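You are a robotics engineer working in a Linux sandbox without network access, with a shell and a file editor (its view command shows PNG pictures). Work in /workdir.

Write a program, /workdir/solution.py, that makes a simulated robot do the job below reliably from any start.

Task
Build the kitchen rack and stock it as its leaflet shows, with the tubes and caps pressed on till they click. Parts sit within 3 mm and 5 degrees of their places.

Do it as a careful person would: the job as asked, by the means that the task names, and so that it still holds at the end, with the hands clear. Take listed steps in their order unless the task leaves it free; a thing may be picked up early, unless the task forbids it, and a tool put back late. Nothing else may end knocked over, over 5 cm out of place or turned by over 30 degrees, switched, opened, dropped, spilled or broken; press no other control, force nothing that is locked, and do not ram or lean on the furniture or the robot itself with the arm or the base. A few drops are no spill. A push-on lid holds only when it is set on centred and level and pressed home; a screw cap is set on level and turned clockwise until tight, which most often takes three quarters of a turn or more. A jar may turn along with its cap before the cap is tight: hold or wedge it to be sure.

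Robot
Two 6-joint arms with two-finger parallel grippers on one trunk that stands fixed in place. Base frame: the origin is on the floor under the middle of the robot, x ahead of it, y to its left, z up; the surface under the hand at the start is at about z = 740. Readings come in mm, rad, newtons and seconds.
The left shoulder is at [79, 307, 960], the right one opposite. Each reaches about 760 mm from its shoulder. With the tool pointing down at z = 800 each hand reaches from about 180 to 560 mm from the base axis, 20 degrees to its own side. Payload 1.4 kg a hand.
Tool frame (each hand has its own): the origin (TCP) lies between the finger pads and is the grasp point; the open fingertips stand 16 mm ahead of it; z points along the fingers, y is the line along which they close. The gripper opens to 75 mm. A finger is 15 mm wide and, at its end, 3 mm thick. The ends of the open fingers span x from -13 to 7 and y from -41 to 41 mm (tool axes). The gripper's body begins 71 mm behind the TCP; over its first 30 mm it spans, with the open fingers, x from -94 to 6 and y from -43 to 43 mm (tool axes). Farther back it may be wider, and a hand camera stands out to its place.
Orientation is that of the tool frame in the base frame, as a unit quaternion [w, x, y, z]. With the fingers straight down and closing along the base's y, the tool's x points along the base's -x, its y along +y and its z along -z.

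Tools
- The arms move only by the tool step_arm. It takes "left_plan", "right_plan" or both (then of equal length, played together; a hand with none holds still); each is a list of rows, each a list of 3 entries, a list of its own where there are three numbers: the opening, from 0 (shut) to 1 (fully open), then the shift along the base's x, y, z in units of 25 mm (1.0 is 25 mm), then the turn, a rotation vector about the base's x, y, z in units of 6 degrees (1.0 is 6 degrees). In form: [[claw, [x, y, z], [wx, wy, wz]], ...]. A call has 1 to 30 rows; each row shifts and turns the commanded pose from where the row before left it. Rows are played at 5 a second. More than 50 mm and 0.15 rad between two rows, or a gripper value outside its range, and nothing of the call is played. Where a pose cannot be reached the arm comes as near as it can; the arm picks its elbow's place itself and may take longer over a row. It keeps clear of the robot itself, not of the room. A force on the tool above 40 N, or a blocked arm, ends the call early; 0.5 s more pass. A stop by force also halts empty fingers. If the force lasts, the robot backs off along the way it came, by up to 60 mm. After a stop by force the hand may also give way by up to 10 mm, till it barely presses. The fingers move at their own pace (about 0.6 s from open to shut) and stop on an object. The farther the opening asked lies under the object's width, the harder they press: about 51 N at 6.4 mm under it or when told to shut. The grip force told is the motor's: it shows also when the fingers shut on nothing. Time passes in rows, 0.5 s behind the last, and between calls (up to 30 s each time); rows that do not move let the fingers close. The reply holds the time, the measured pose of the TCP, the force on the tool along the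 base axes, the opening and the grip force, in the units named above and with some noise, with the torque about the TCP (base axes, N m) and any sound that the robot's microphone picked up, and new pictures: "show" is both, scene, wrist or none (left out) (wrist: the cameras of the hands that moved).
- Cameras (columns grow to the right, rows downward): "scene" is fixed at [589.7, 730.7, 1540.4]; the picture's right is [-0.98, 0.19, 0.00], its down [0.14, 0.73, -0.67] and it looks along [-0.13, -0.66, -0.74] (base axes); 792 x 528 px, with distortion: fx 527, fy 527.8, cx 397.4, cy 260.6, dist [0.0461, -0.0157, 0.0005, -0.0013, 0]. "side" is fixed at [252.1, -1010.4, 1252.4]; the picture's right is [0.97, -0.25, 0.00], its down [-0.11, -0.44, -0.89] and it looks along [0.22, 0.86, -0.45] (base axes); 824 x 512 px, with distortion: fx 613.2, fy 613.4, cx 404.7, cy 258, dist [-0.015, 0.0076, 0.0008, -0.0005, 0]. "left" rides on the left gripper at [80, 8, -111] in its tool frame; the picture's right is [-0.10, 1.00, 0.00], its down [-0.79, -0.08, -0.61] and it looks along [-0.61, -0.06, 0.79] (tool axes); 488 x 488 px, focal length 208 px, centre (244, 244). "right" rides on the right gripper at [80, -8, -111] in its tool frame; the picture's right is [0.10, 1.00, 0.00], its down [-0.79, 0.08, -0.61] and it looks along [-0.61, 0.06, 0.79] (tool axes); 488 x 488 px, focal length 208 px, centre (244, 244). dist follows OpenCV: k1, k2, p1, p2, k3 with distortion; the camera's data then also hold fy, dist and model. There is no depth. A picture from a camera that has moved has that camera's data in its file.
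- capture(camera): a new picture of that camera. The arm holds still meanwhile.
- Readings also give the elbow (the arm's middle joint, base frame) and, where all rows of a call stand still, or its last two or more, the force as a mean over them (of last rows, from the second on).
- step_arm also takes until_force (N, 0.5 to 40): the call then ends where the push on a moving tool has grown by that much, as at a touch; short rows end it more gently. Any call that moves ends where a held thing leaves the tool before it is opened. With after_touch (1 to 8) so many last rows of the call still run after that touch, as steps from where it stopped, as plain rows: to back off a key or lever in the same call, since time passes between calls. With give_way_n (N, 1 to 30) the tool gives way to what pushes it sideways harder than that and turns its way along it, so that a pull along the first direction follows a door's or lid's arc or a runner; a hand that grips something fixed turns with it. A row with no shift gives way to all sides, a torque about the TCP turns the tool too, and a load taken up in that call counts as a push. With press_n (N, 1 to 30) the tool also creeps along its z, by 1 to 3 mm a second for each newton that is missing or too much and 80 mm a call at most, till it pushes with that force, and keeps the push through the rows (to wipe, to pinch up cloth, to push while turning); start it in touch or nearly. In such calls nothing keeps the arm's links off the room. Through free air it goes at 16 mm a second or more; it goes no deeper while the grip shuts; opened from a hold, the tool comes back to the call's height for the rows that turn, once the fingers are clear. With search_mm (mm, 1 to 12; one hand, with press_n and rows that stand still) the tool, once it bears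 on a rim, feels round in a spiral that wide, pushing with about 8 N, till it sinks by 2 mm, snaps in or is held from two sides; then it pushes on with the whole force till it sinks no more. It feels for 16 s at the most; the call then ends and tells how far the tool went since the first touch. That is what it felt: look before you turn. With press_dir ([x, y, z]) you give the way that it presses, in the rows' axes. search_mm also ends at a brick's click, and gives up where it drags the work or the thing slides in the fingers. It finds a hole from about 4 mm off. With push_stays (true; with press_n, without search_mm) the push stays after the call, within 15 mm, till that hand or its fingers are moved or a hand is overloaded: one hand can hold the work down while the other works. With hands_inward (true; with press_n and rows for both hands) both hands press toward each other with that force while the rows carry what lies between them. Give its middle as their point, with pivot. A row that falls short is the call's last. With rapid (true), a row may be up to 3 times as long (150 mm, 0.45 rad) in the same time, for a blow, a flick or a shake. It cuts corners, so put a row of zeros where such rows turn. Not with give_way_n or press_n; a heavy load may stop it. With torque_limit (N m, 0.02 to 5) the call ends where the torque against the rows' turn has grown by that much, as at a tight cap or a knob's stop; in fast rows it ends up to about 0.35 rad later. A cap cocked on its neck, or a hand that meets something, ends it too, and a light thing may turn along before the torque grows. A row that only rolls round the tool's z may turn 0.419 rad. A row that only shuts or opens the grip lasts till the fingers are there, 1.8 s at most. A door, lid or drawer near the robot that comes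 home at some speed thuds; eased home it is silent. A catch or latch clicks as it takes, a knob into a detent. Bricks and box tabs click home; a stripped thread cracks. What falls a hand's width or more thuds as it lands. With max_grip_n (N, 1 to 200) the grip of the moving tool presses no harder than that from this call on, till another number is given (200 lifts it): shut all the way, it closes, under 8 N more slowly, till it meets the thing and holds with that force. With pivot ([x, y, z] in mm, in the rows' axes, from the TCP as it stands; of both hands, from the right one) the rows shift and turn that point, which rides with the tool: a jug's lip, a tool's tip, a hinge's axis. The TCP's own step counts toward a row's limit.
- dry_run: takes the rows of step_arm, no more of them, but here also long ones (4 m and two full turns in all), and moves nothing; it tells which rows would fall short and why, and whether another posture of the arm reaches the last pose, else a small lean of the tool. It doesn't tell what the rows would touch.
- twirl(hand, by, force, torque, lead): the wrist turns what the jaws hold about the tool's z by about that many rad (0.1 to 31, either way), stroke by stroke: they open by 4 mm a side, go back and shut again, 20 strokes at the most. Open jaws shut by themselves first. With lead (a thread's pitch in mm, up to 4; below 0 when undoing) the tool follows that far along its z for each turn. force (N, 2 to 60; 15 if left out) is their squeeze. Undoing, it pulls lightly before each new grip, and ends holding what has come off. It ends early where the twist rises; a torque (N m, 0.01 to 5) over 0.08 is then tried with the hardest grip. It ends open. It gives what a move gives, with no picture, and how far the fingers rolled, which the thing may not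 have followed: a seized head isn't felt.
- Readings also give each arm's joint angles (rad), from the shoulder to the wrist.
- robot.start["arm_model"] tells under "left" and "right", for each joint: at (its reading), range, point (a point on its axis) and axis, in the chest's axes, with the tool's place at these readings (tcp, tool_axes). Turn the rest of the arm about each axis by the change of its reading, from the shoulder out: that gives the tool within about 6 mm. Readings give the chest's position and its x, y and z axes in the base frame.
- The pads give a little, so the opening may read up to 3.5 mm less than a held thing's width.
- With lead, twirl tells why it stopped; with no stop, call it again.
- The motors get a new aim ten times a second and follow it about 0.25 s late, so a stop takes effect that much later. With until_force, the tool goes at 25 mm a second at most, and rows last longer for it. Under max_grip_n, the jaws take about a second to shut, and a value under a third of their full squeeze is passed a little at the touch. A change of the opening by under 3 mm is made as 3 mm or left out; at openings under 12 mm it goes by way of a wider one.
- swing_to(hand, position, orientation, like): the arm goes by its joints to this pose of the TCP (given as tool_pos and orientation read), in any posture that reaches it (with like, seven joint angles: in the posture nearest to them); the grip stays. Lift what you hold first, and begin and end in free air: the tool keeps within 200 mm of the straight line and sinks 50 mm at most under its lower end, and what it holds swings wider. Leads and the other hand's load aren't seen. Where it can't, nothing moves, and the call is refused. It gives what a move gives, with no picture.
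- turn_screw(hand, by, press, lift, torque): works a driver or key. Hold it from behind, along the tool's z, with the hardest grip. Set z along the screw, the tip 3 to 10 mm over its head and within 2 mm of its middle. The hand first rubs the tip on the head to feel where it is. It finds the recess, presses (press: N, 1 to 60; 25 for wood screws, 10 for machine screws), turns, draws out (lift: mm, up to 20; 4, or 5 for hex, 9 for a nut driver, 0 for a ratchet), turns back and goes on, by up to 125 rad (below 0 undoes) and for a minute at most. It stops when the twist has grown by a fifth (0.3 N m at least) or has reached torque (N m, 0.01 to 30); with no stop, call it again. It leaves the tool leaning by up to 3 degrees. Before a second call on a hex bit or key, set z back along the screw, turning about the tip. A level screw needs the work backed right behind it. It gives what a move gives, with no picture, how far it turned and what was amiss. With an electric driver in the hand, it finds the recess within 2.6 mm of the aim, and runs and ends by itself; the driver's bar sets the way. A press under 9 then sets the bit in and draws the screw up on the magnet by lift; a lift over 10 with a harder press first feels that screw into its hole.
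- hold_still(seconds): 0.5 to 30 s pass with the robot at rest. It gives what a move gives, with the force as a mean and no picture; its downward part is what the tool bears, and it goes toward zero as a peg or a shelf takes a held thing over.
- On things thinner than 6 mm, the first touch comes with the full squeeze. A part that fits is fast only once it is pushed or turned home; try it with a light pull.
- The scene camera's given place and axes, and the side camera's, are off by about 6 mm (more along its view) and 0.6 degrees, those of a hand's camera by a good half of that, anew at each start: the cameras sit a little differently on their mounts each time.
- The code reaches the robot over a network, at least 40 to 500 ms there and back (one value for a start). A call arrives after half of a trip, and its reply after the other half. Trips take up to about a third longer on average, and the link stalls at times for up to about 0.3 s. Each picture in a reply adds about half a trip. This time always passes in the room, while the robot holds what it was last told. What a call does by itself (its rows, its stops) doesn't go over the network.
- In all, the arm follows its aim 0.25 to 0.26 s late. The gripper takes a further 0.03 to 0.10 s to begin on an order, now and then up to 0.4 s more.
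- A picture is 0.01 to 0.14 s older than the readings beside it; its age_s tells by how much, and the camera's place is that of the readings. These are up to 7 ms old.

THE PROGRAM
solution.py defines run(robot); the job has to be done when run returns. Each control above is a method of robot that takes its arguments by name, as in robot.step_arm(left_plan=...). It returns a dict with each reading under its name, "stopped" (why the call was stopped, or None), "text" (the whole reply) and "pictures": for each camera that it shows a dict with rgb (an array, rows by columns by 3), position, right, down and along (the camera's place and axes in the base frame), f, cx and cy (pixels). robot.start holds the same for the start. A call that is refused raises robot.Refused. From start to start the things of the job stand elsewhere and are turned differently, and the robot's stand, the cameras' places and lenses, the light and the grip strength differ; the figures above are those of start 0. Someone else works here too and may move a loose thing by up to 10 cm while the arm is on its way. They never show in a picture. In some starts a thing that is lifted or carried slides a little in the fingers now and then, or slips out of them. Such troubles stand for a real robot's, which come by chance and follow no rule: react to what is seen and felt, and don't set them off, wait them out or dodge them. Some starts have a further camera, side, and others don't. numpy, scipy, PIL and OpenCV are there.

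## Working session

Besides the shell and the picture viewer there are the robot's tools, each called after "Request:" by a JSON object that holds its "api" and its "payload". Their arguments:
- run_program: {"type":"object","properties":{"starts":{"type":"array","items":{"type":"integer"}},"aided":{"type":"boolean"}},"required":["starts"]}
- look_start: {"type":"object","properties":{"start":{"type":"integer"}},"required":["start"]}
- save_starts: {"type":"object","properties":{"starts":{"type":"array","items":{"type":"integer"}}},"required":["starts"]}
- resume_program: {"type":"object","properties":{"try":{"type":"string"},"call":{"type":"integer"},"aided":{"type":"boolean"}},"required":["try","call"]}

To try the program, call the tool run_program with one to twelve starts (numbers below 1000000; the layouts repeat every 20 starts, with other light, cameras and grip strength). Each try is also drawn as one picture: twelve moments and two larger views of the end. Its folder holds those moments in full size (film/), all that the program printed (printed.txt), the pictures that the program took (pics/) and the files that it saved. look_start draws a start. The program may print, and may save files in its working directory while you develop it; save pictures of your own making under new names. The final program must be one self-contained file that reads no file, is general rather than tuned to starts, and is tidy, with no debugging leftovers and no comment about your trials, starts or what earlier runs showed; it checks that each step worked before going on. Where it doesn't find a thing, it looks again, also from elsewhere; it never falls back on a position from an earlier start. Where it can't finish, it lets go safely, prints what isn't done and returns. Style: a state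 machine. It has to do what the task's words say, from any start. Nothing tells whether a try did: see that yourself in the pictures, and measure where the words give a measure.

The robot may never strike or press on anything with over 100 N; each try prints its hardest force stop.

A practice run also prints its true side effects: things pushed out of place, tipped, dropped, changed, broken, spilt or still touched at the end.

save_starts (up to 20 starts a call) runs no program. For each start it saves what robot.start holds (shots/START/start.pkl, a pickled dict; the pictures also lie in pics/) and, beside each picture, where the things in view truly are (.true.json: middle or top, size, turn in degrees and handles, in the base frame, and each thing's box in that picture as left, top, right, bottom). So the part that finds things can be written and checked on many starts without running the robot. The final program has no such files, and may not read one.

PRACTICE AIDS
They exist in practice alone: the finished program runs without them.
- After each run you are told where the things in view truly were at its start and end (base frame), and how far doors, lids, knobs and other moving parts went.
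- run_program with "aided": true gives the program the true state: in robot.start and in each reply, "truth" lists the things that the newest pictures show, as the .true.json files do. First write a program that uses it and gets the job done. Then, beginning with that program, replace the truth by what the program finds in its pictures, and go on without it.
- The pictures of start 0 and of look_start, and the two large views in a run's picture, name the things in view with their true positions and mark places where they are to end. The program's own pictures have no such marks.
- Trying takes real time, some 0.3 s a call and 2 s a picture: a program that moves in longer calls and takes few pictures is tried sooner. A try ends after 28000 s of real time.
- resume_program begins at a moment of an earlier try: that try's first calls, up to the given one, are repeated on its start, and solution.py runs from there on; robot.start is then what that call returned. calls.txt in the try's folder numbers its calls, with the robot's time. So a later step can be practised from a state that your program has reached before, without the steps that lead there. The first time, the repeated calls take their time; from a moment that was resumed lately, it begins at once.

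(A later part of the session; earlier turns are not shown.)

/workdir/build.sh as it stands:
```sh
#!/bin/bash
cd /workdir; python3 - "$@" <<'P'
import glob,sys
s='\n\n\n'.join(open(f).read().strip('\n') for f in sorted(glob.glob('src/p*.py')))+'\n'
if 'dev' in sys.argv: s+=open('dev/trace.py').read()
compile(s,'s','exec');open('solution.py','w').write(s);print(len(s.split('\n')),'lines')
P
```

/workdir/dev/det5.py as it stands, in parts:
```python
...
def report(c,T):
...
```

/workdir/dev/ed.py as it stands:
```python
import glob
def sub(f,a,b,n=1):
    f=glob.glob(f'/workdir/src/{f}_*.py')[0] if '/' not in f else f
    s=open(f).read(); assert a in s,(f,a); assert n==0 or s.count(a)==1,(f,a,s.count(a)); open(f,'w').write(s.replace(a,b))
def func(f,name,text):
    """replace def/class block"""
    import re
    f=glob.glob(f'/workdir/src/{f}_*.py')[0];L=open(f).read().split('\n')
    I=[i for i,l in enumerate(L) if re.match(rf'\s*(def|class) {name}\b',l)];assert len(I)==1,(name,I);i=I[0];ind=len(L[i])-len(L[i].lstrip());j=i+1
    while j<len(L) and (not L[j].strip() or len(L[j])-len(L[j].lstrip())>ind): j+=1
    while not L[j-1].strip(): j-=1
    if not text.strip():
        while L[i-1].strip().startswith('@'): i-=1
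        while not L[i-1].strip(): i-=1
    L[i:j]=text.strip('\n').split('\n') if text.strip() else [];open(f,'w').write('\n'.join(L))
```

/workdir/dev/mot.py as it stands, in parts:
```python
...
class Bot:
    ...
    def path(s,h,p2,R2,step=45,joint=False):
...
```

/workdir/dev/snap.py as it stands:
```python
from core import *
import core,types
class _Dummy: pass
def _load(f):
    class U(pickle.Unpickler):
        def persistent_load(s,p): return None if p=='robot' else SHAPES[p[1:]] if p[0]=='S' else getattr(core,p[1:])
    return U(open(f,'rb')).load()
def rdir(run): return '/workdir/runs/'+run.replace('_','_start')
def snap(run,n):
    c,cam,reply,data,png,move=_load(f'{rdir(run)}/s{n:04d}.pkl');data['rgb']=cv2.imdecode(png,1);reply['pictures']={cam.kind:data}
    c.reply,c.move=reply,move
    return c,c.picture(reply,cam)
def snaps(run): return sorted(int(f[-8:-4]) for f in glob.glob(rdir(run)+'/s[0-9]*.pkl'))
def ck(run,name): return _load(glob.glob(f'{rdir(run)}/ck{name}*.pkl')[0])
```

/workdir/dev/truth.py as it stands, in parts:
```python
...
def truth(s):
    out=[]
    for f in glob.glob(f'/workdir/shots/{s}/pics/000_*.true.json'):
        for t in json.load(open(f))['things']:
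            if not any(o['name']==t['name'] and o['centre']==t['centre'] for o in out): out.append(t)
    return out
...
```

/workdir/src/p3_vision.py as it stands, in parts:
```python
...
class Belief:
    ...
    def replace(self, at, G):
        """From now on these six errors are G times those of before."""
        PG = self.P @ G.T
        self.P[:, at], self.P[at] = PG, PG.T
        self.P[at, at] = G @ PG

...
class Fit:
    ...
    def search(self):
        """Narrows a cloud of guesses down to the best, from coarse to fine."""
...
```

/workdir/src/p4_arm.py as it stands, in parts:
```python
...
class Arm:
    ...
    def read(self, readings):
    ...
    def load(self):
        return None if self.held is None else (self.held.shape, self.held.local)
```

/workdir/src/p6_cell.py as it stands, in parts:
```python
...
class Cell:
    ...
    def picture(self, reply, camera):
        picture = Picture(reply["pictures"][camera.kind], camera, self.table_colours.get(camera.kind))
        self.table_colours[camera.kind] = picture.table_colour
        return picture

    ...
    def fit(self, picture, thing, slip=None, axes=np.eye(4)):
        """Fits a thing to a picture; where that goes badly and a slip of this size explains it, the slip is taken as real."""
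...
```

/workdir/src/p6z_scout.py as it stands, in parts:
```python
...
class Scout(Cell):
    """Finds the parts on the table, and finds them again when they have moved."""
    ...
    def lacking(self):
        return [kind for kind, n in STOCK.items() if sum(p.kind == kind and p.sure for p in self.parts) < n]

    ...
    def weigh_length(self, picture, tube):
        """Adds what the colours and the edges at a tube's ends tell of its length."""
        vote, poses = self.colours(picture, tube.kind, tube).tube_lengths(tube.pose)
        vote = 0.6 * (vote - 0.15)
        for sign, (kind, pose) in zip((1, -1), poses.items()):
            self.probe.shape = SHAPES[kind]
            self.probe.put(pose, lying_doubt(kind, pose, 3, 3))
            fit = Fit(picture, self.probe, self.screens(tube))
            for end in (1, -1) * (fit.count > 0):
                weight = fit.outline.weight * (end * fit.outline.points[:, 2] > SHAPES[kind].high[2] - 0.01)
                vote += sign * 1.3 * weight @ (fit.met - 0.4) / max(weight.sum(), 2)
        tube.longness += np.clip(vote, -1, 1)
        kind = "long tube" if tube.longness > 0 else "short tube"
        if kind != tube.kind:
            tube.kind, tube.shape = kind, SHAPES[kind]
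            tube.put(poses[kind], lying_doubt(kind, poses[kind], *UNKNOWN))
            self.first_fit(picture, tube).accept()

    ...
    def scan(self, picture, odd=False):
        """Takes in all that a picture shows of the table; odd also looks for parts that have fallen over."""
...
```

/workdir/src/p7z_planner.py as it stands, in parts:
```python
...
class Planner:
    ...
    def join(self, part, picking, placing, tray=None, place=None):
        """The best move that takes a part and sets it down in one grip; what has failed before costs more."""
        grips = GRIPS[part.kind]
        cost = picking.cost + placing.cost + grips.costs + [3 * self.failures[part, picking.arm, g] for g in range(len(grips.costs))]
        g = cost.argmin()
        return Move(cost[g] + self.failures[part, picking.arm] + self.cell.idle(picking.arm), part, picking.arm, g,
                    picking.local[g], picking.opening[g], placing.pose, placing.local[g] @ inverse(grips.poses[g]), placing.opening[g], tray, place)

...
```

Request:
{"api": "run_program", "payload": {"starts": [0,1,2,3], "aided": true}}

```text
start 0: the program ran to its end; ended at 7 s after 3 calls; force stops 0; side effects: none; picture: runs/023_start0/film.png
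truly, at the start (base frame, mm): rack base middle [535.0, -65.0, 757.0], turned -98.0 degrees; rack shelf middle [652.0, 285.0, 762.0], turned -95.0 degrees; rack shelf middle [721.0, -418.0, 762.0], turned -113.0 degrees; food bag box middle [495.0, 255.0, 765.0], turned -75.0 degrees; glove box middle [453.0, -313.0, 758.0], turned -97.0 degrees; baking paper box middle [689.0, -55.0, 760.0], turned -92.0 degrees; long tube middle [674.0, 107.0, 751.0], turned 58.0 degrees; short tube middle [282.0, -424.0, 751.0], turned -72.0 degrees; corner cap middle [301.0, -134.0, 750.0], turned 18.0 degrees; long tube middle [335.0, 169.0, 751.0], turned -106.0 degrees; short tube middle [545.0, -366.0, 751.0], turned -137.0 degrees; corner cap middle [499.0, 111.0, 750.0], turned 19.0 degrees; long tube middle [362.0, 61.0, 751.0], turned -7.0 degrees; short tube middle [358.0, -499.0, 751.0], turned -4.0 degrees; corner cap middle [407.0, -58.0, 750.0], turned -57.0 degrees; long tube middle [306.0, 377.0, 751.0], turned 164.0 degrees
truly, at the end (base frame, mm): rack base middle [535.0, -65.0, 757.0], turned -98.0 degrees; rack shelf middle [652.0, 285.0, 762.0], turned -95.0 degrees; rack shelf middle [721.0, -418.0, 762.0], turned -113.0 degrees; food bag box middle [495.0, 255.0, 765.0], turned -75.0 degrees; glove box middle [453.0, -313.0, 758.0], turned -97.0 degrees; baking paper box middle [689.0, -55.0, 760.0], turned -92.0 degrees; long tube middle [674.0, 107.0, 751.0], turned 58.0 degrees; short tube middle [282.0, -424.0, 751.0], turned -72.0 degrees; corner cap middle [301.0, -134.0, 750.0], turned 18.0 degrees; long tube middle [335.0, 169.0, 751.0], turned -106.0 degrees; short tube middle [545.0, -366.0, 751.0], turned -137.0 degrees; corner cap middle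 [499.0, 111.0, 750.0], turned 19.0 degrees; long tube middle [362.0, 61.0, 751.0], turned -7.0 degrees; short tube middle [358.0, -499.0, 751.0], turned -4.0 degrees; corner cap middle [407.0, -58.0, 750.0], turned -57.0 degrees; long tube middle [306.0, 377.0, 751.0], turned 164.0 degrees
Traceback (most recent call last):
TypeError: can't multiply sequence by non-int of type 'numpy.bool'
END t 6.5 calls 3 cpu 1

start 1: the program ran to its end; ended at 8 s after 3 calls; force stops 0; side effects: none; picture: runs/023_start1/film.png
truly, at the start (base frame, mm): rack base middle [551.0, 110.0, 757.0], turned -90.0 degrees; rack shelf middle [657.0, 457.0, 762.0], turned -88.0 degrees; rack shelf middle [675.0, -260.0, 762.0], turned 120.0 degrees; food bag box middle [485.0, 389.0, 765.0], turned -86.0 degrees; glove box middle [477.0, -179.0, 758.0], turned 110.0 degrees; baking paper box middle [696.0, 157.0, 760.0], turned -88.0 degrees; long tube middle [536.0, 551.0, 751.0], turned -161.0 degrees; short tube middle [488.0, 260.0, 751.0], turned 12.0 degrees; corner cap middle [395.0, 420.0, 750.0], turned -44.0 degrees; long tube middle [341.0, 151.0, 751.0], turned 105.0 degrees; short tube middle [318.0, -1.0, 751.0], turned -122.0 degrees; corner cap middle [399.0, 294.0, 750.0], turned -87.0 degrees; long tube middle [295.0, 276.0, 751.0], turned -98.0 degrees; short tube middle [348.0, -152.0, 751.0], turned -55.0 degrees; corner cap middle [385.0, -39.0, 750.0], turned 73.0 degrees; long tube middle [372.0, 534.0, 751.0], turned 33.0 degrees
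truly, at the end (base frame, mm): rack base middle [551.0, 110.0, 757.0], turned -90.0 degrees; rack shelf middle [657.0, 457.0, 762.0], turned -88.0 degrees; rack shelf middle [675.0, -260.0, 762.0], turned 120.0 degrees; food bag box middle [485.0, 389.0, 765.0], turned -86.0 degrees; glove box middle [477.0, -179.0, 758.0], turned 110.0 degrees; baking paper box middle [696.0, 157.0, 760.0], turned -88.0 degrees; long tube middle [536.0, 551.0, 751.0], turned -161.0 degrees; short tube middle [488.0, 260.0, 751.0], turned 12.0 degrees; corner cap middle [395.0, 420.0, 750.0], turned -44.0 degrees; long tube middle [341.0, 151.0, 751.0], turned 105.0 degrees; short tube middle [318.0, -1.0, 751.0], turned -122.0 degrees; corner cap middle [399.0, 294.0, 750.0], turned -87.0 degrees; long tube middle [295.0, 276.0, 751.0], turned -98.0 degrees; short tube middle [348.0, -152.0, 751.0], turned -55.0 degrees; corner cap middle [385.0, -39.0, 750.0], turned 73.0 degrees; long tube middle [372.0, 534.0, 751.0], turned 33.0 degrees
Traceback (most recent call last):
TypeError: can't multiply sequence by non-int of type 'numpy.bool'
END t 7.5 calls 3 cpu 1

start 2: the program ran to its end; ended at 7 s after 3 calls; force stops 0; side effects: none; picture: runs/023_start2/film.png
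truly, at the start (base frame, mm): rack base middle [558.0, 62.0, 757.0], turned -89.0 degrees; rack shelf middle [772.0, 413.0, 762.0], turned 20.0 degrees; rack shelf middle [773.0, -294.0, 762.0], turned -2.0 degrees; food bag box middle [541.0, 390.0, 765.0], turned -85.0 degrees; glove box middle [519.0, -259.0, 758.0], turned 125.0 degrees; baking paper box middle [693.0, 71.0, 760.0], turned -93.0 degrees; long tube middle [350.0, 304.0, 751.0], turned -127.0 degrees; short tube middle [244.0, -227.0, 751.0], turned 93.0 degrees; corner cap middle [332.0, 151.0, 750.0], turned 39.0 degrees; long tube middle [477.0, 227.0, 751.0], turned -91.0 degrees; short tube middle [428.0, 21.0, 751.0], turned -126.0 degrees; corner cap middle [692.0, 195.0, 750.0], turned -102.0 degrees; long tube middle [320.0, 427.0, 751.0], turned -99.0 degrees; short tube middle [430.0, -83.0, 751.0], turned 60.0 degrees; corner cap middle [649.0, -118.0, 750.0], turned -152.0 degrees; long tube middle [619.0, 235.0, 751.0], turned 53.0 degrees
truly, at the end (base frame, mm): rack base middle [558.0, 62.0, 757.0], turned -89.0 degrees; rack shelf middle [772.0, 413.0, 762.0], turned 20.0 degrees; rack shelf middle [773.0, -294.0, 762.0], turned -2.0 degrees; food bag box middle [541.0, 390.0, 765.0], turned -85.0 degrees; glove box middle [519.0, -259.0, 758.0], turned 125.0 degrees; baking paper box middle [693.0, 71.0, 760.0], turned -93.0 degrees; long tube middle [350.0, 304.0, 751.0], turned -127.0 degrees; short tube middle [244.0, -227.0, 751.0], turned 93.0 degrees; corner cap middle [332.0, 151.0, 750.0], turned 39.0 degrees; long tube middle [477.0, 227.0, 751.0], turned -91.0 degrees; short tube middle [428.0, 21.0, 751.0], turned -126.0 degrees; corner cap middle [692.0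, 195.0, 750.0], turned -102.0 degrees; long tube middle [320.0, 427.0, 751.0], turned -99.0 degrees; short tube middle [430.0, -83.0, 751.0], turned 60.0 degrees; corner cap middle [649.0, -118.0, 750.0], turned -152.0 degrees; long tube middle [619.0, 235.0, 751.0], turned 53.0 degrees
Traceback (most recent call last):
TypeError: can't multiply sequence by non-int of type 'numpy.bool'
END t 7.4 calls 3 cpu 1

start 3: the program ran to its end; ended at 8 s after 3 calls; force stops 0; side effects: none; picture: runs/023_start3/film.png
truly, at the start (base frame, mm): rack base middle [614.0, 82.0, 757.0], turned 87.0 degrees; rack shelf middle [702.0, 365.0, 762.0], turned -95.0 degrees; rack shelf middle [563.0, -223.0, 762.0], turned -84.0 degrees; food bag box middle [563.0, 321.0, 765.0], turned -90.0 degrees; glove box middle [365.0, -400.0, 758.0], turned -8.0 degrees; baking paper box middle [760.0, -30.0, 760.0], turned -89.0 degrees; long tube middle [423.0, 149.0, 751.0], turned -110.0 degrees; short tube middle [366.0, 28.0, 751.0], turned 64.0 degrees; corner cap middle [327.0, 316.0, 750.0], turned -122.0 degrees; long tube middle [458.0, 371.0, 751.0], turned 97.0 degrees; short tube middle [461.0, 5.0, 751.0], turned -119.0 degrees; corner cap middle [463.0, 223.0, 750.0], turned 162.0 degrees; long tube middle [576.0, 493.0, 751.0], turned 175.0 degrees; short tube middle [497.0, -81.0, 751.0], turned 25.0 degrees; corner cap middle [491.0, 281.0, 750.0], turned 120.0 degrees; long tube middle [406.0, 286.0, 751.0], turned -100.0 degrees
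truly, at the end (base frame, mm): rack base middle [614.0, 82.0, 757.0], turned 87.0 degrees; rack shelf middle [702.0, 365.0, 762.0], turned -95.0 degrees; rack shelf middle [563.0, -223.0, 762.0], turned -84.0 degrees; food bag box middle [563.0, 321.0, 765.0], turned -90.0 degrees; glove box middle [365.0, -400.0, 758.0], turned -8.0 degrees; baking paper box middle [760.0, -30.0, 760.0], turned -89.0 degrees; long tube middle [423.0, 149.0, 751.0], turned -110.0 degrees; short tube middle [366.0, 28.0, 751.0], turned 64.0 degrees; corner cap middle [327.0, 316.0, 750.0], turned -122.0 degrees; long tube middle [458.0, 371.0, 751.0], turned 97.0 degrees; short tube middle [461.0, 5.0, 751.0], turned -119.0 degrees; corner cap middle [463.0, 223.0, 750.0], turned 162.0 degrees; long tube middle [576.0, 493.0, 751.0], turned 175.0 degrees; short tube middle [497.0, -81.0, 751.0], turned 25.0 degrees; corner cap middle [491.0, 281.0, 750.0], turned 120.0 degrees; long tube middle [406.0, 286.0, 751.0], turned -100.0 degrees
Traceback (most recent call last):
TypeError: can't multiply sequence by non-int of type 'numpy.bool'
END t 7.9 calls 3 cpu 1
```

```bash
cd /workdir; python3 - <<'E'
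import sys;sys.path.insert(0,'dev')
from ed import *
sub('p6z','for end in (1, -1) * (fit.count > 0):','for end in (1, -1) if fit.count else ():')
E
cat > dev/smoke.py <<'E'
from snap import *
from det5 import report
for run in sys.argv[1:]:
    N=snaps(run);c,_=snap(run,N[0]);c.robot=None
    class R: start=pickle.load(open(f'/workdir/shots/{int(run.split("_")[1])%20}/start.pkl','rb'))
    c=Scout(R)
    for n in N[1:11]:
        o,p=snap(run,n)
        for a in c.arms: a.read(o.reply)
        c.scan(c.picture(o.reply,c.arms[p.camera.kind=='right'].camera))
    from truth import truth
    print(run,c.lacking(),report(c,truth(int(run.split('_')[1])%20)))
E
cd dev; OMP_NUM_THREADS=1 python3 smoke.py 022_1 022_3; cd ..; ./build.sh dev
```

```text
022_1 ['long tube'] off [-11.   2.] 1.0; long tube d3 n1 l1.0; med 2.2; extra cap [383. 240.] n3 l0.0; extra short tube [ 402. -335.] n3 l-3.0
022_3 ['short tube'] off [ 2. -2.] 0.2; short tube d2 n3 l-0.4; med 3.4; extra cap [ 413. -186.] n3 l0.0; extra short tube [ 771. -284.] n3 l-2.9
2104 lines
```

Request:
{"api": "run_program", "payload": {"starts": [1,2], "aided": true}}

```text
start 1: the program ran to its end; ended at 594 s after 342 calls; force stops 0; side effects: none; picture: runs/024_start1/film.png
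truly, at the start (base frame, mm): rack base middle [551.0, 110.0, 757.0], turned -90.0 degrees; rack shelf middle [657.0, 457.0, 762.0], turned -88.0 degrees; rack shelf middle [675.0, -260.0, 762.0], turned 120.0 degrees; food bag box middle [485.0, 389.0, 765.0], turned -86.0 degrees; glove box middle [477.0, -179.0, 758.0], turned 110.0 degrees; baking paper box middle [696.0, 157.0, 760.0], turned -88.0 degrees; long tube middle [536.0, 551.0, 751.0], turned -161.0 degrees; short tube middle [488.0, 260.0, 751.0], turned 12.0 degrees; corner cap middle [395.0, 420.0, 750.0], turned -44.0 degrees; long tube middle [341.0, 151.0, 751.0], turned 105.0 degrees; short tube middle [318.0, -1.0, 751.0], turned -122.0 degrees; corner cap middle [399.0, 294.0, 750.0], turned -87.0 degrees; long tube middle [295.0, 276.0, 751.0], turned -98.0 degrees; short tube middle [348.0, -152.0, 751.0], turned -55.0 degrees; corner cap middle [385.0, -39.0, 750.0], turned 73.0 degrees; long tube middle [372.0, 534.0, 751.0], turned 33.0 degrees
truly, at the end (base frame, mm): rack base middle [344.0, 126.0, 757.0], turned -9.0 degrees; rack shelf middle [344.0, 126.0, 856.0], turned 171.0 degrees; rack shelf middle [675.0, -260.0, 762.0], turned 120.0 degrees; food bag box middle [342.0, 128.0, 772.0], turned 171.0 degrees; glove box middle [477.0, -179.0, 758.0], turned 110.0 degrees; baking paper box middle [696.0, 157.0, 760.0], turned -88.0 degrees; long tube middle [240.0, 86.0, 804.0], turned 31.0 degrees; short tube middle [488.0, 260.0, 751.0], turned 12.0 degrees; corner cap middle [395.0, 420.0, 750.0], turned -44.0 degrees; long tube middle [430.0, 56.0, 804.0], turned -105.0 degrees; short tube middle [448.0, 166.0, 894.0], turned -96.0 degrees; corner cap middle [399.0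, 294.0, 750.0], turned -87.0 degrees; long tube middle [258.0, 197.0, 804.0], turned 177.0 degrees; short tube middle [430.0, 56.0, 894.0], turned -162.0 degrees; corner cap middle [385.0, -39.0, 750.0], turned 73.0 degrees; long tube middle [448.0, 167.0, 804.0], turned -151.0 degrees
take: things have moved around the long tube
take: things have moved around the long tube
take: things have moved around the short tube
take: things have moved around the short tube
take: things have moved around the short tube
take: things have moved around the short tube
Not done
END t 593.7 calls 342 cpu 44

start 2: the program ran to its end; ended at 987 s after 588 calls; force stops 0; side effects: none; picture: runs/024_start2/film.png
truly, at the start (base frame, mm): rack base middle [558.0, 62.0, 757.0], turned -89.0 degrees; rack shelf middle [772.0, 413.0, 762.0], turned 20.0 degrees; rack shelf middle [773.0, -294.0, 762.0], turned -2.0 degrees; food bag box middle [541.0, 390.0, 765.0], turned -85.0 degrees; glove box middle [519.0, -259.0, 758.0], turned 125.0 degrees; baking paper box middle [693.0, 71.0, 760.0], turned -93.0 degrees; long tube middle [350.0, 304.0, 751.0], turned -127.0 degrees; short tube middle [244.0, -227.0, 751.0], turned 93.0 degrees; corner cap middle [332.0, 151.0, 750.0], turned 39.0 degrees; long tube middle [477.0, 227.0, 751.0], turned -91.0 degrees; short tube middle [428.0, 21.0, 751.0], turned -126.0 degrees; corner cap middle [692.0, 195.0, 750.0], turned -102.0 degrees; long tube middle [320.0, 427.0, 751.0], turned -99.0 degrees; short tube middle [430.0, -83.0, 751.0], turned 60.0 degrees; corner cap middle [649.0, -118.0, 750.0], turned -152.0 degrees; long tube middle [619.0, 235.0, 751.0], turned 53.0 degrees
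truly, at the end (base frame, mm): rack base middle [333.0, 25.0, 757.0], turned 11.0 degrees; rack shelf middle [333.0, 25.0, 856.0], turned 11.0 degrees; rack shelf middle [333.0, 26.0, 934.0], turned 11.0 degrees; food bag box middle [333.0, 25.0, 772.0], turned -170.0 degrees; glove box middle [333.0, 24.0, 868.0], turned -169.0 degrees; baking paper box middle [693.0, 71.0, 760.0], turned -93.0 degrees; long tube middle [416.0, 98.0, 804.0], turned 83.0 degrees; short tube middle [417.0, 98.0, 894.0], turned 167.0 degrees; corner cap middle [249.0, -47.0, 953.0], turned 100.0 degrees; long tube middle [249.0, -48.0, 804.0], turned 59.0 degrees; short tube middle [249.0, -47.0, 894.0], turned -166.0 degrees; corner cap middle [228.0, 63.0, 953.0], turned -94.0 degrees; long tube middle [437.0, -12.0, 804.0], turned -146.0 degrees; short tube middle [228.0, 63.0, 894.0], turned -112.0 degrees; corner cap middle [417.0, 99.0, 953.0], turned -131.0 degrees; long tube middle [228.0, 62.0, 804.0], turned 83.0 degrees
take: things have moved around the short tube
take: things have moved around the short tube
take: things have moved around the short tube
No way to go on
Not done
END t 986.6 calls 588 cpu 64
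```

View /workdir/runs/024_start2/film.png

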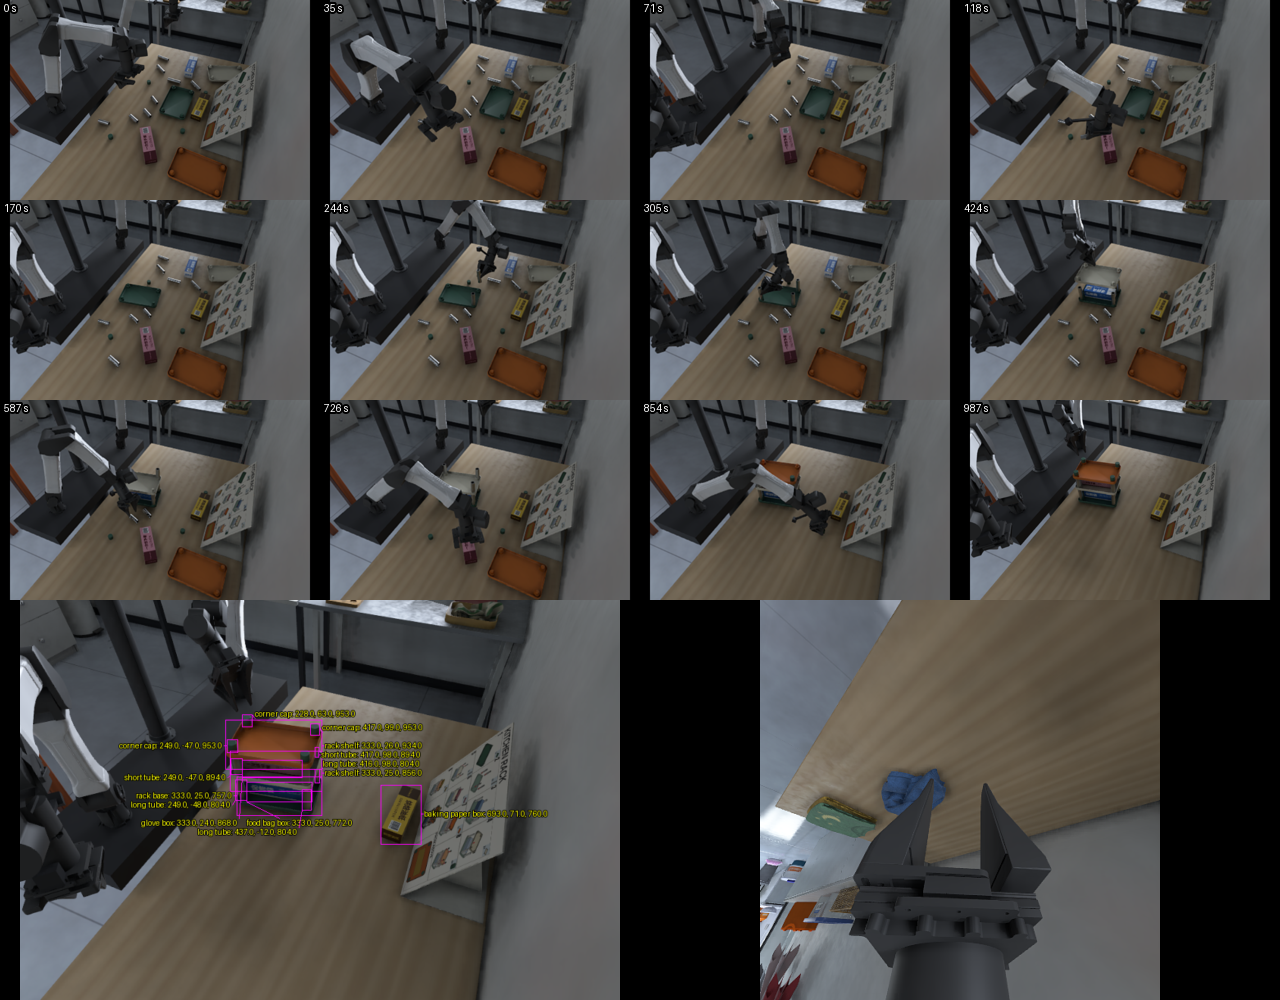

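```bash
cd /workdir; grep -E "^(==.*(take|tow|recover|give)|[a-zN]|   [?!])" runs/024_start2/log.txt | cut -c1-215; grep -A1 "things have moved" runs/024_start[12]/log.txt | grep look | python3 -c "
import sys
for l in sys.stdin:
    p=l.split('look ')[1].split(' | ');print(p[0][:7],[x[:60] for x in p if 'NO' in x or 'tu' in x[:16]][:6])"
```

```text
== #34 t88.4 take short tube right cost 2.3 from [435.6  17.8 750.9] to [ 416.  -400.   750.9] table grip 6 at [0. 0. 0.] open 40.0/40.0 z [0.21, -0.15, -0.97] -> z [-0.25, 0.07, -0.97] x [-0.93, 0.26, 0.26] slack 4
== #53 t130.5 take base right cost 0.7 from [564.4  58.8 743. ] to [340.  20. 743.] table grip 33 at [113.8   0.   13. ] open 20.0/20.0 z [0.5, 0.01, -0.87] -> z [-0.09, 0.49, -0.87] x [0.15, -0.85, -0.5] slack 43 4
== #70 t161.5 take long tube left cost 1.0 from [325.6 427.  750.9] to [445.1 -18.6 803.5] base grip 0 at [0. 0. 0.] open 40.0/40.0 z [-0.46, 0.08, -0.88] -> z [0.73, 0.49, -0.47] x [-0.39, -0.26, -0.88] slack 74 56
   !! #97 t208.9  snap
== #101 t214.3 take long tube left cost 0.0 from [355.8 301.5 750.9] to [425.8  94.2 803.5] base grip 14 at [0. 0. 0.] open 40.0/40.0 z [0.52, -0.38, -0.77] -> z [-0.11, -0.76, -0.64] x [-0.09, -0.64, 0.77] slack 81
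   !! #127 t257.3  snap
== #131 t262.9 take long tube left cost 0.0 from [483.  223.5 751. ] to [254.2 -51.6 803.5] base grip 15 at [0. 0. 0.] open 40.0/40.0 z [0.74, -0.01, -0.67] -> z [-0.36, -0.57, -0.74] x [-0.4, -0.63, 0.67] slack 147
   !! #157 t303.2  snap
== #161 t308.6 take long tube left cost 0.6 from [627.1 233.9 750.9] to [234.8  61.1 803.6] base grip 13 at [0. 0. 0.] open 40.0/40.0 z [0.4, -0.3, -0.87] -> z [-0.13, -0.86, -0.5] x [-0.07, -0.49, 0.87] slack 30 42
   !! #189 t353.0  snap
== #193 t358.4 take blue box left cost 0.7 from [548.  389.5 740. ] to [338.7  21.4 747. ] base grip 12 at [ 0.  0. 36.] open 75.0/75.0 z [-0.04, 0.42, -0.91] -> z [0.42, 0.07, -0.91] x [-0.89, -0.15, -0.42] slack 3
== #215 t398.8 take beige shelf left cost 6.4 from [779.8 412.  752. ] to [339.9  23.2 846. ] base grip 52 at [-50.   73.8  13. ] open 20.0/20.0 z [0.7, 0.25, -0.67] -> z [0.73, 0.13, -0.67] x [-0.66, -0.11, -0.74] 
== #240 t439.3 take short tube right cost 1.2 from [ 416.5 -399.3  750.9] to [443.7 -16.7 896. ] beige shelf grip 14 at [0. 0. 0.] open 40.0/40.0 z [0.62, -0.17, -0.77] -> z [-0.2, 0.74, -0.65] x [-0.17, 0.62, 0.76]
take: things have moved around the short tube
== #243 t448.5 recover 
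== #248 t461.1 take short tube right cost 0.2 from [ 249.9 -234.3  750.9] to [424.8  95.5 895.6] beige shelf grip 4 at [0. 0. 6.] open 40.0/40.0 z [-0.37, -0.02, -0.93] -> z [0.9, -0.23, -0.37] x [-0.36, 0.09, -0.93
   !! #285 t512.4  snap
== #289 t517.8 take short tube right cost 0.2 from [ 386.7 -499.5  750.9] to [252.3 -49.5 895.1] beige shelf grip 14 at [0. 0. 0.] open 40.0/40.0 z [0.55, 0.33, -0.77] -> z [-0.2, 0.74, -0.64] x [-0.17, 0.62, 0.77] 
   !! #327 t573.8  snap
== #331 t579.1 take short tube right cost 0.2 from [ 386.4 -151.8  750.9] to [445.3 -15.4 895. ] beige shelf grip 14 at [0. 0. 0.] open 40.0/40.0 z [0.6, -0.23, -0.77] -> z [-0.21, 0.74, -0.64] x [-0.18, 0.62, 0.77]
take: things have moved around the short tube
== #335 t590.3 recover 
== #336 t592.2 take short tube right cost 1.2 from [ 386.5 -152.3  750.9] to [234.1  62.8 895.2] beige shelf grip 15 at [0. 0. 0.] open 40.0/40.0 z [0.69, -0.28, -0.67] -> z [0.67, -0.02, -0.74] x [0.74, -0.03, 0.67
take: things have moved around the short tube
== #338 t596.4 recover 
== #341 t605.3 take short tube right cost 2.2 from [ 385.3 -151.9  750.9] to [445.2 -16.6 895.2] beige shelf grip 10 at [0. 0. 6.] open 40.0/40.0 z [-0.0, 0.0, -1.0] -> z [0.14, 0.99, 0.0] x [0.0, 0.0, -1.0] slack 1
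   !! #378 t658.1  snap
== #382 t663.5 take short tube right cost 4.6 from [437.3 -88.6 751. ] to [235.7  62.4 895. ] beige shelf grip 6 at [0. 0. 0.] open 40.0/40.0 z [-0.22, 0.13, -0.97] -> z [0.34, 0.9, -0.26] x [-0.09, -0.24, -0.97] sl
   ?? #412 right hand out of reach, approached as far as the arm can: row 1 (row 1: the arm would meet the robot's body; short by 9.0 mm and 0.035 rad)
   ?? #413 right hand out of reach, approached as far as the arm can: row 1 (row 1: the arm would meet the robot's body; short by 25.0 mm and 0.087 rad)
   ?? #414 right hand out of reach, approached as far as the arm can: row 1 (row 1: the arm would meet the robot's body; short by 30.0 mm and 0.105 rad)
   ?? #415 right hand out of reach, approached as far as the arm can: row 1 (row 1: the arm would meet the robot's body; short by 34.0 mm and 0.122 rad)
   ?? #416 right hand out of reach, approached as far as the arm can: row 1 (row 1: the arm would meet the robot's body; short by 39.0 mm and 0.14 rad)
   !! #417 t714.9  snap
== #420 t718.9 take pink box right cost 0.8 from [ 526.5 -265.2  740. ] to [340.3  21.5 851.1] beige shelf grip 9 at [ 0.  0. 22.] open 75.0/75.0 z [0.12, -0.17, -0.98] -> z [0.2, 0.04, -0.98] x [-0.96, -0.18, -0.21
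== #444 t763.3 take orange shelf right cost 3.3 from [ 783.3 -300.5  752. ] to [339.7  20.  925.1] beige shelf grip 67 at [-50.  -73.8  13. ] open 20.0/20.0 z [0.82, -0.02, -0.57] -> z [0.8, 0.16, -0.57] x [-0.56, -
== #467 t803.0 take cap right cost 1.7 from [ 332.2 -296.8  740. ] to [444.9 -17.4 944.2] orange shelf grip 4 at [ 0.  0. 12.] open 42.0/42.0 z [0.45, 0.21, -0.87] -> z [0.34, 0.36, -0.87] x [-0.59, -0.63, -0.5] sla
   !! #492 t839.5  snap
== #496 t844.9 take cap right cost 2.0 from [ 656.9 -123.7  740. ] to [423.3  96.4 943.9] orange shelf grip 6 at [ 0.  0. 12.] open 42.0/42.0 z [0.69, 0.03, -0.72] -> z [0.64, 0.27, -0.72] x [-0.66, -0.28, -0.69] sl
   !! #527 t887.2  snap
== #531 t892.6 take cap left cost 3.0 from [337. 146. 740.] to [255.6 -53.8 943.9] orange shelf grip 6 at [ 0.  0. 12.] open 42.0/42.0 z [0.06, -0.69, -0.72] -> z [0.63, -0.29, -0.72] x [-0.65, 0.31, -0.69] slack 13
   !! #555 t936.4  snap
== #559 t941.8 take cap left cost 3.3 from [699.3 192.1 739.9] to [234.4  57.7 944.7] orange shelf grip 8 at [ 0.  0. 12.] open 42.0/42.0 z [0.67, -0.42, -0.62] -> z [0.71, -0.33, -0.62] x [-0.56, 0.26, -0.79] slack
   !! #584 t981.2  snap
No way to go on
== #588 t986.6 give_up 
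Not done
#136 l  ['long tub NO q0.01 s0.4 [0.1 0.2 0.3][-0.9  0.  -0. ] T[39 70', 'long tub NO q0.82 s7.9 f0.75 v1.00 [ -0.4 -79.4 -13.5][-12.3']
#139 l  ['long tub NO q0.84 s7.5 [ -0.5 -79.1 -13.5][-12.5  -0.    0. ', 'long tub q0.84 s5.6 f0.77 v1.00 [ -0.5 -79.2 -13.5][-12.5  -']
#263 l  ['short tu NO q0.59 s0.6 [ 0.3 -0.3  0.8][-0.2  0.1  0. ] T[ 1', 'short tu NO q0.59 s0.5 f0.43 v1.00 [ 0.3 -0.3  0.7][-0.2  0.']
#266 l  ['#266 l short tu NO q0.63 s1.0 f0.42 v1.00 [0.2 0.7 1.8][-0.3', 'short tu NO q0.60 s1.4 [ 0.5 -0.6 -0.7][-0.3  0.4  0. ] T[ 2', 'short tu NO q0.60 s1.0 f0.34 v0.85 [ 1.3 -1.4 -1.8][-0.9  0.']
#316 r  ['short tu NO q0.56 s0.5 [0.2 0.2 0.2][-0.1 -0.1  0. ] ', 'short tu NO q0.55 s0.3 f0.38 v1.00 [0.2 0.3 0.3][-0.3 -0.1  ']
#342 l  ['short tu NO q0.55 s0.6 [ 0.1 -0.6  1.2][-1.   0.1  0. ] T[ 1', 'short tu NO q0.54 s0.6 f0.40 v1.00 [ 0.1 -0.7  1.2][-1.1  0.']
#243 r  ['short tu NO q0.12 s1.1 [0.8 0.5 0.5][-2.2 -0.1  0.1] T[-37 -', 'short tu NO q0.12 s1.0 f0.02 v1.00 [-0.9  1.1  1.5][ 2.8  0.']
#335 r  ['#335 r base NO q0.75 s1.8 f0.00 v0.00 [ 0.1  0.2 -1.4][ 0.  ', 'short tu q0.66 s2.2 f0.62 v1.00 [ 0.8 -0.1  0.9][0.1 0.  0.2', 'short tu NO q0.63 s0.9 f0.42 v0.99 [0.  0.3 0.4][ 0.1  0.1 -']
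#338 r  ['#338 r base NO q0.75 s1.3 f0.00 v0.00 [ 0.5  0.6 -0.5][ 0.2 ', 'short tu q0.65 s1.5 f0.61 v1.00 [ 0.3 -0.2  0.9][ 0.1 -0.   ', 'short tu NO q0.65 s0.3 f0.43 v0.99 [ 0.1 -0.1  0.2][-0.   0.']
```

```bash
cd /workdir; cat > dev/sh.py <<'E'
import sys,re
# compact log: sh.py run from to
a,b=int(sys.argv[2]),int(sys.argv[3]);n=0;K=int(sys.argv[4]) if len(sys.argv)>4 else 3
for l in open('/workdir/runs/'+sys.argv[1].replace('_','_start')+'/log.txt'):
    m=re.search(r'#(\d+)',l);n=int(m[1]) if m else n
    if not a<=n<=b: continue
    l=l.rstrip()
    if 'look #' in l:
        h,_,r=l.partition(f'#{n} ');P=r[2:].split(' | ')
        if not r[2:].strip(): continue
        l=f' L{n} '+' | '.join(re.sub(r' v\d\.\d+','',p) for p in P[:K])+(f' +{len(P)-K}' if len(P)>K else '')
    l=re.sub(r' +',' ',l).replace('[ ','[').replace(' ]',']').replace('. ',' ').replace('.]',']').replace('-0 ','0 ').replace('0.','.') if 'look' in l or l.startswith(' ') else l[:230]
    print(l)
E
python3 dev/sh.py 024_2 193 240; python3 dev/sh.py 024_2 444 496 2
```

```text
 L193 base q.84 s1.6 [-1.4 1.7 -1.3][.1 .2 -.4] | long tub NO q.38 s1.1 [.6 -.2 .7][-.1 -.2 0] | long tub q.62 s.7 [.1 -.2 .3][0 -.2 -0] +2
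== #193 t358.4 choose
== #193 t358.4 take blue box left cost 0.7 from [548.  389.5 740. ] to [338.7  21.4 747. ] base grip 12 at [ 0.  0. 36.] open 75.0/75.0 z [-0.04, 0.42, -0.91] -> z [0.42, 0.07, -0.91] x [-0.89, -0.15, -0.42] slack 30 169
 L195 beige sh q.70 s2.3 f.50 [.3 -3.3 -.6][.1 -.1 -.3] | blue box q.84 s.8 f.78 [-2.2 .8 .4][0 0 0]
 L197 beige sh q.68 s1.4 f.44 [-.5 1 .8][.1 -.1 0] | blue box q.89 s2.2 f.75 [1.3 .5 .4][.1 0 .1]
 #203 t377.1 lead [.7 -.3 -1.5] F[-2.8 -.5 -.5] w55.0 g13.0
 L205 blue box q.90 s1.5 [2 .1 -.2][.2 -.2 .2]
== #205 t380.1 bring
 L207 blue box q.91 s.8 [.1 .1 -0][0 0 0] | base q.88 s2.7 [1.5 2.9 -1.9][.2 -.2 .4] | long tub q.82 s4.4 [-.8 -1.7 -.9][.4 .8 .2] +1
 L209 blue box q.91 s.6 [.1 .1 0][0 0 0] | base q.87 s1.8 [.2 .2 .6][-.2 .2 .1] | long tub q.69 s1.8 [.1 -.2 -.6][.2 0 -0] +2
 L211 blue box q.88 s.6 [.1 .1 .1][0 0 0] | base q.85 s1.5 [-.3 0 .3][0 .2 .2] | long tub q.64 s1.4 [0 -.5 0][0 -.1 0] +2
== #211 t392.9 fit
 #212 t394.8 miss [-.4 .2 .5] [.1 0 -.3] lead [-.1 -2 -6.1] F[.6 .4 4.7] w55.0 g12.7
== #212 t394.8 release
 #213 t396.2 miss [.7 -.8 -.8] [-.3 -.4 -.3] lead [-1 -1.3 -4.7] F[.2 -.7 2] w74.9 g.0
 L215 base q.84 s1.2 [.9 -.4 -0][-.1 0 .1] T[-7 5 -2]y-1t0/0 | long tub q.62 s2.3 [-.4 .5 -1][.3 .7 -0] T[-7 3 0]t0/180 | long tub q.80 s2.3 [.4 .6 .1][-.2 -.1 -.1] T[-6 4 -1]t180/180 +3
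== #215 t398.8 choose
== #215 t398.8 take beige shelf left cost 6.4 from [779.8 412.  752. ] to [339.9  23.2 846. ] base grip 52 at [-50.   73.8  13. ] open 20.0/20.0 z [0.7, 0.25, -0.67] -> z [0.73, 0.13, -0.67] x [-0.66, -0.11, -0.74] slack 15 130
 L217 beige sh q.60 s1.3 [.8 2.6 1][-.2 .1 .2] T[-8 -1 0]y0t0/0 | beige sh NO q.60 s1.0 f.70 [.8 2.6 1.1][-.2 .1 .3] T[-8 1 0]y0t0/0
 L219 beige sh q.56 s1.5 [-.2 .2 .4][-.2 .1 -.3] T[-8 -2 0]y0t0/0 | beige sh NO q.57 s1.0 f.69 [.2 .1 .4][-.1 .2 -.3] T[-8 -1 0]y0t0/0
 #224 t414.6 lead [-3.6 -.1 -8.2] F[-7 -1.6 1.8] w2.6 g52.4
 L226 beige sh q.61 s1.7 [-1 0 -.5][.4 .1 .1] T[-10 0 -3]y-0t3/3 | beige sh NO q.61 s1.2 [-1 0 -.5][.4 .1 .1] T[-10 0 -3]y-0t3/3
== #226 t417.7 bring
 L228 beige sh q.73 s3.0 [.6 -.3 -.6][.4 0 -.1] T[-6 7 -3]y0t1/1 | base q.82 s2.1 [-1.7 -.8 1.3][-.2 .4 -.4] T[-7 5 -2]y-1t0/0 | blue box q.84 s3.2 [-.2 -1.5 .2][.3 0 -0] T[-6 5 0]y-0t0/0 +3
 L230 beige sh q.69 s2.6 [.6 -.2 -.4][.2 0 -0] T[-6 4 -1]y-1t1/1 | base q.85 s2.5 [-1.4 1.4 .2][0 .3 -.1] T[-7 5 -2]y-1t0/0 | blue box q.87 s2.3 [-.4 -.5 .3][.1 -.1 .2] T[-6 5 0]y-0t0/0 +3
 L235 beige sh q.68 s2.4 [.3 -.1 -.4][.1 0 0] T[-7 4 -2]y-1t1/0 | base q.81 s2.9 [-1.6 1.5 1][0 .2 -0] T[-7 5 -2]y-1t0/0 | blue box q.85 s1.6 [.2 -.2 .4][.1 -.1 .1] T[-6 5 0]y-0t0/0 +3
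== #235 t432.3 fit
 #236 t433.8 miss [0 1.1 8.1] [.1 .1 .1] lead [-3.5 -5.2 -9.1] F[.7 -.2 1.4] w2.6 g52.1
 #237 t435.4 miss [.1 .3 .2] [.1 0 .2] lead [-3.4 -5.3 -1.6] F[-1.7 3.9 9.4] w2.6 g51.9
== #237 t435.4 release
 #238 t436.8 miss [.8 -1.1 .7] [-.4 -.2 .2] lead [-4.1 -4.1 -1.1] F[-.2 -.8 2.6] w2.5 g.1
 L240 base NO q.64 s3.8 [-1.3 -.8 .5][0 0 -1.1] T[-7 5 -2]y-1t0/0 | base q.95 s.8 [-.2 .5 .7][-.1 0 .2] T[-7 4 -2]y-1t0/0 | blue box q.92 s1.3 [-1 -.6 -.2][.2 .1 -.1] T[-6 6 0]y-0t0/0 +3
== #240 t439.3 choose
== #240 t439.3 take short tube right cost 1.2 from [ 416.5 -399.3  750.9] to [443.7 -16.7 896. ] beige shelf grip 14 at [0. 0. 0.] open 40.0/40.0 z [0.62, -0.17, -0.77] -> z [-0.2, 0.74, -0.65] x [-0.17, 0.62, 0.76] slack 112 76
take: things have moved around the short tube
 L444 beige sh q.78 s1.4 [.1 -.3 .9][.1 0 .1] | short tu q.84 s1.0 [.2 .1 -.2][-.1 -.1 -0] +4
== #444 t763.3 choose
== #444 t763.3 take orange shelf right cost 3.3 from [ 783.3 -300.5  752. ] to [339.7  20.  925.1] beige shelf grip 67 at [-50.  -73.8  13. ] open 20.0/20.0 z [0.82, -0.02, -0.57] -> z [0.8, 0.16, -0.57] x [-0.56, -0.1, -0.82] sla
 L446 orange s q.82 s1.7 f.66 [-.1 3.2 1.7][-.1 -.1 -.1]
 L448 orange s q.83 s2.4 f.68 [.3 -2 .2][-.1 0 -.2]
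 #454 t779.8 lead [-.4 .4 -2.8] F[2.5 -.4 -.1] w2.6 g51.7
 L456 orange s q.84 s3.0 [-.2 .3 .9][-.2 -.1 -.4]
== #456 t783.0 bring
 L458 orange s q.76 s2.8 [.4 .1 -.3][-.3 0 -.2] | base q.91 s1.5 [-1.2 2 -.2][.2 .1 .4] +5
 L460 orange s q.77 s2.5 [.5 .3 -.1][-.2 0 -.1] | base q.75 s1.3 [-1.1 0 -.6][0 .2 .2] +5
 L462 orange s q.77 s2.4 [.6 .4 -.1][-.1 0 -0] | base q.70 s1.1 [-.6 0 -.3][0 .1 .2] +6
== #462 t796.0 fit
 #463 t797.4 miss [-.3 .1 8.3] [.2 -.4 -.1] lead [.4 3.8 -3.9] F[.4 -.6 .1] w2.6 g52.2
 #464 t799.0 miss [.8 .5 1.7] [.2 -.3 -.2] lead [-.6 3.7 -6.1] F[.8 1 4.1] w2.6 g52.1
== #464 t799.0 release
 #465 t80.4 miss [2.8 3.7 5.6] [1.4 -.6 -.6] lead [-2.2 .5 -7.9] F[-.5 -1 1.6] w2.5 g.0
 L467 beige sh q.78 s1.1 [0 -1.2 -.2][-.2 0 0] T[-6 5 -1]y0t0/0 | pink box q.90 s.9 [-.3 0 .2][.1 0 -0] T[-7 4 -1]y-0t0/0 +2
== #467 t803.0 choose
== #467 t803.0 take cap right cost 1.7 from [ 332.2 -296.8  740. ] to [444.9 -17.4 944.2] orange shelf grip 4 at [ 0.  0. 12.] open 42.0/42.0 z [0.45, 0.21, -0.87] -> z [0.34, 0.36, -0.87] x [-0.59, -0.63, -0.5] slack 77 71
 L469 cap q.93 s1.5 f.78 [.7 2 -1.4][.1 0 -0]
 L471 cap q.92 s1.6 f.74 [.7 1.5 -1.1][0 0 -0]
 #473 t814.4 lead [1.8 2.9 -1.9] F[0 -.4 3.7] w22.7 g52.0
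 L475 cap q.89 s.8 [.9 0 -.9][0 .1 0]
== #475 t817.4 bring
 L477 cap q.90 s.4 [.4 0 -.2][0 .1 0] | beige sh q.84 s1.3 [-.6 .4 .2][.1 0 .4] T[-6 4 -1]y0t0/0 +1
 L479 cap q.91 s.5 [-.1 0 -0][0 .3 0] | beige sh q.90 s.7 [-.2 .4 -0][.1 0 .1] T[-6 4 -1]y0t0/0 +1
 L485 cap q.88 s.6 [-.2 .1 0][0 .2 0] | beige sh q.89 s1.0 [-.7 -.4 -.3][0 0 .1] T[-6 4 -1]y0t0/0 +1
== #485 t831.2 fit
 #486 t832.4 miss [-1.5 -.6 7] [-.4 .5 -.2] lead [-.4 -1.5 -1] F[5 3.9 3] w22.7 g52.1
 #487 t833.4 miss [-.7 -.7 1.7] [-.1 .5 -.2] lead [.1 -.7 -1.4] F[3.9 3.9 3.5] w22.7 g52.2
 #488 t834.7 miss [-1.6 -1.7 -1.7] [-.3 .6 -.1] lead [-16.9 -15.5 -18.4] F[1 .9 16.2] w22.7 g51.8
 #489 t835.9 miss [-2.6 -2.3 -3.4] [-.5 .7 -.1] lead [-21.1 -2.7 -22.4] F[-3.2 -2.2 19.7] w22.7 g51.8
 #490 t837.1 miss [-3.8 -3.6 -7.1] [-.8 1.1 -0] lead [-26.2 -24.2 -24] F[-2 -1.3 21.4] w22.7 g51.6
 #491 t838.3 miss [-4 -4.3 -9.8] [-1.2 1.4 -0] lead [-3.9 -27.5 -25.2] F[.8 .3 23] w22.7 g52.1
 !! #492 t839.5 snap
 #492 t839.5 miss [-4.6 -5.2 -12.1] [-1.3 1.5 -.1] lead [-35.3 -3.8 -26.7] F[2.2 1.9 29.1] w22.7 g51.8
 #493 t84.9 miss [-.7 -.2 2.2] [.2 -.1 .2] lead [.7 -1.9 -2.2] F[-3.4 -2.3 -2.2] w22.7 g52.2
== #493 t840.9 release
 #494 t842.3 miss [-1.4 -.5 1.9] [.2 -.1 .2] lead [1.6 -1.6 -1.7] F[2.7 2 .9] w41.6 g.0
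 L496 beige sh q.89 s.2 [-.4 .1 -0][0 0 0] T[-6 4 -1]y-0t0/0 | orange s q.91 s1.2 [.3 .2 -.9][0 .1 -0] T[-7 4 -2]y-0t0/0 +1
== #496 t844.9 choose
== #496 t844.9 take cap right cost 2.0 from [ 656.9 -123.7  740. ] to [423.3  96.4 943.9] orange shelf grip 6 at [ 0.  0. 12.] open 42.0/42.0 z [0.69, 0.03, -0.72] -> z [0.64, 0.27, -0.72] x [-0.66, -0.28, -0.69] slack 45 69
```

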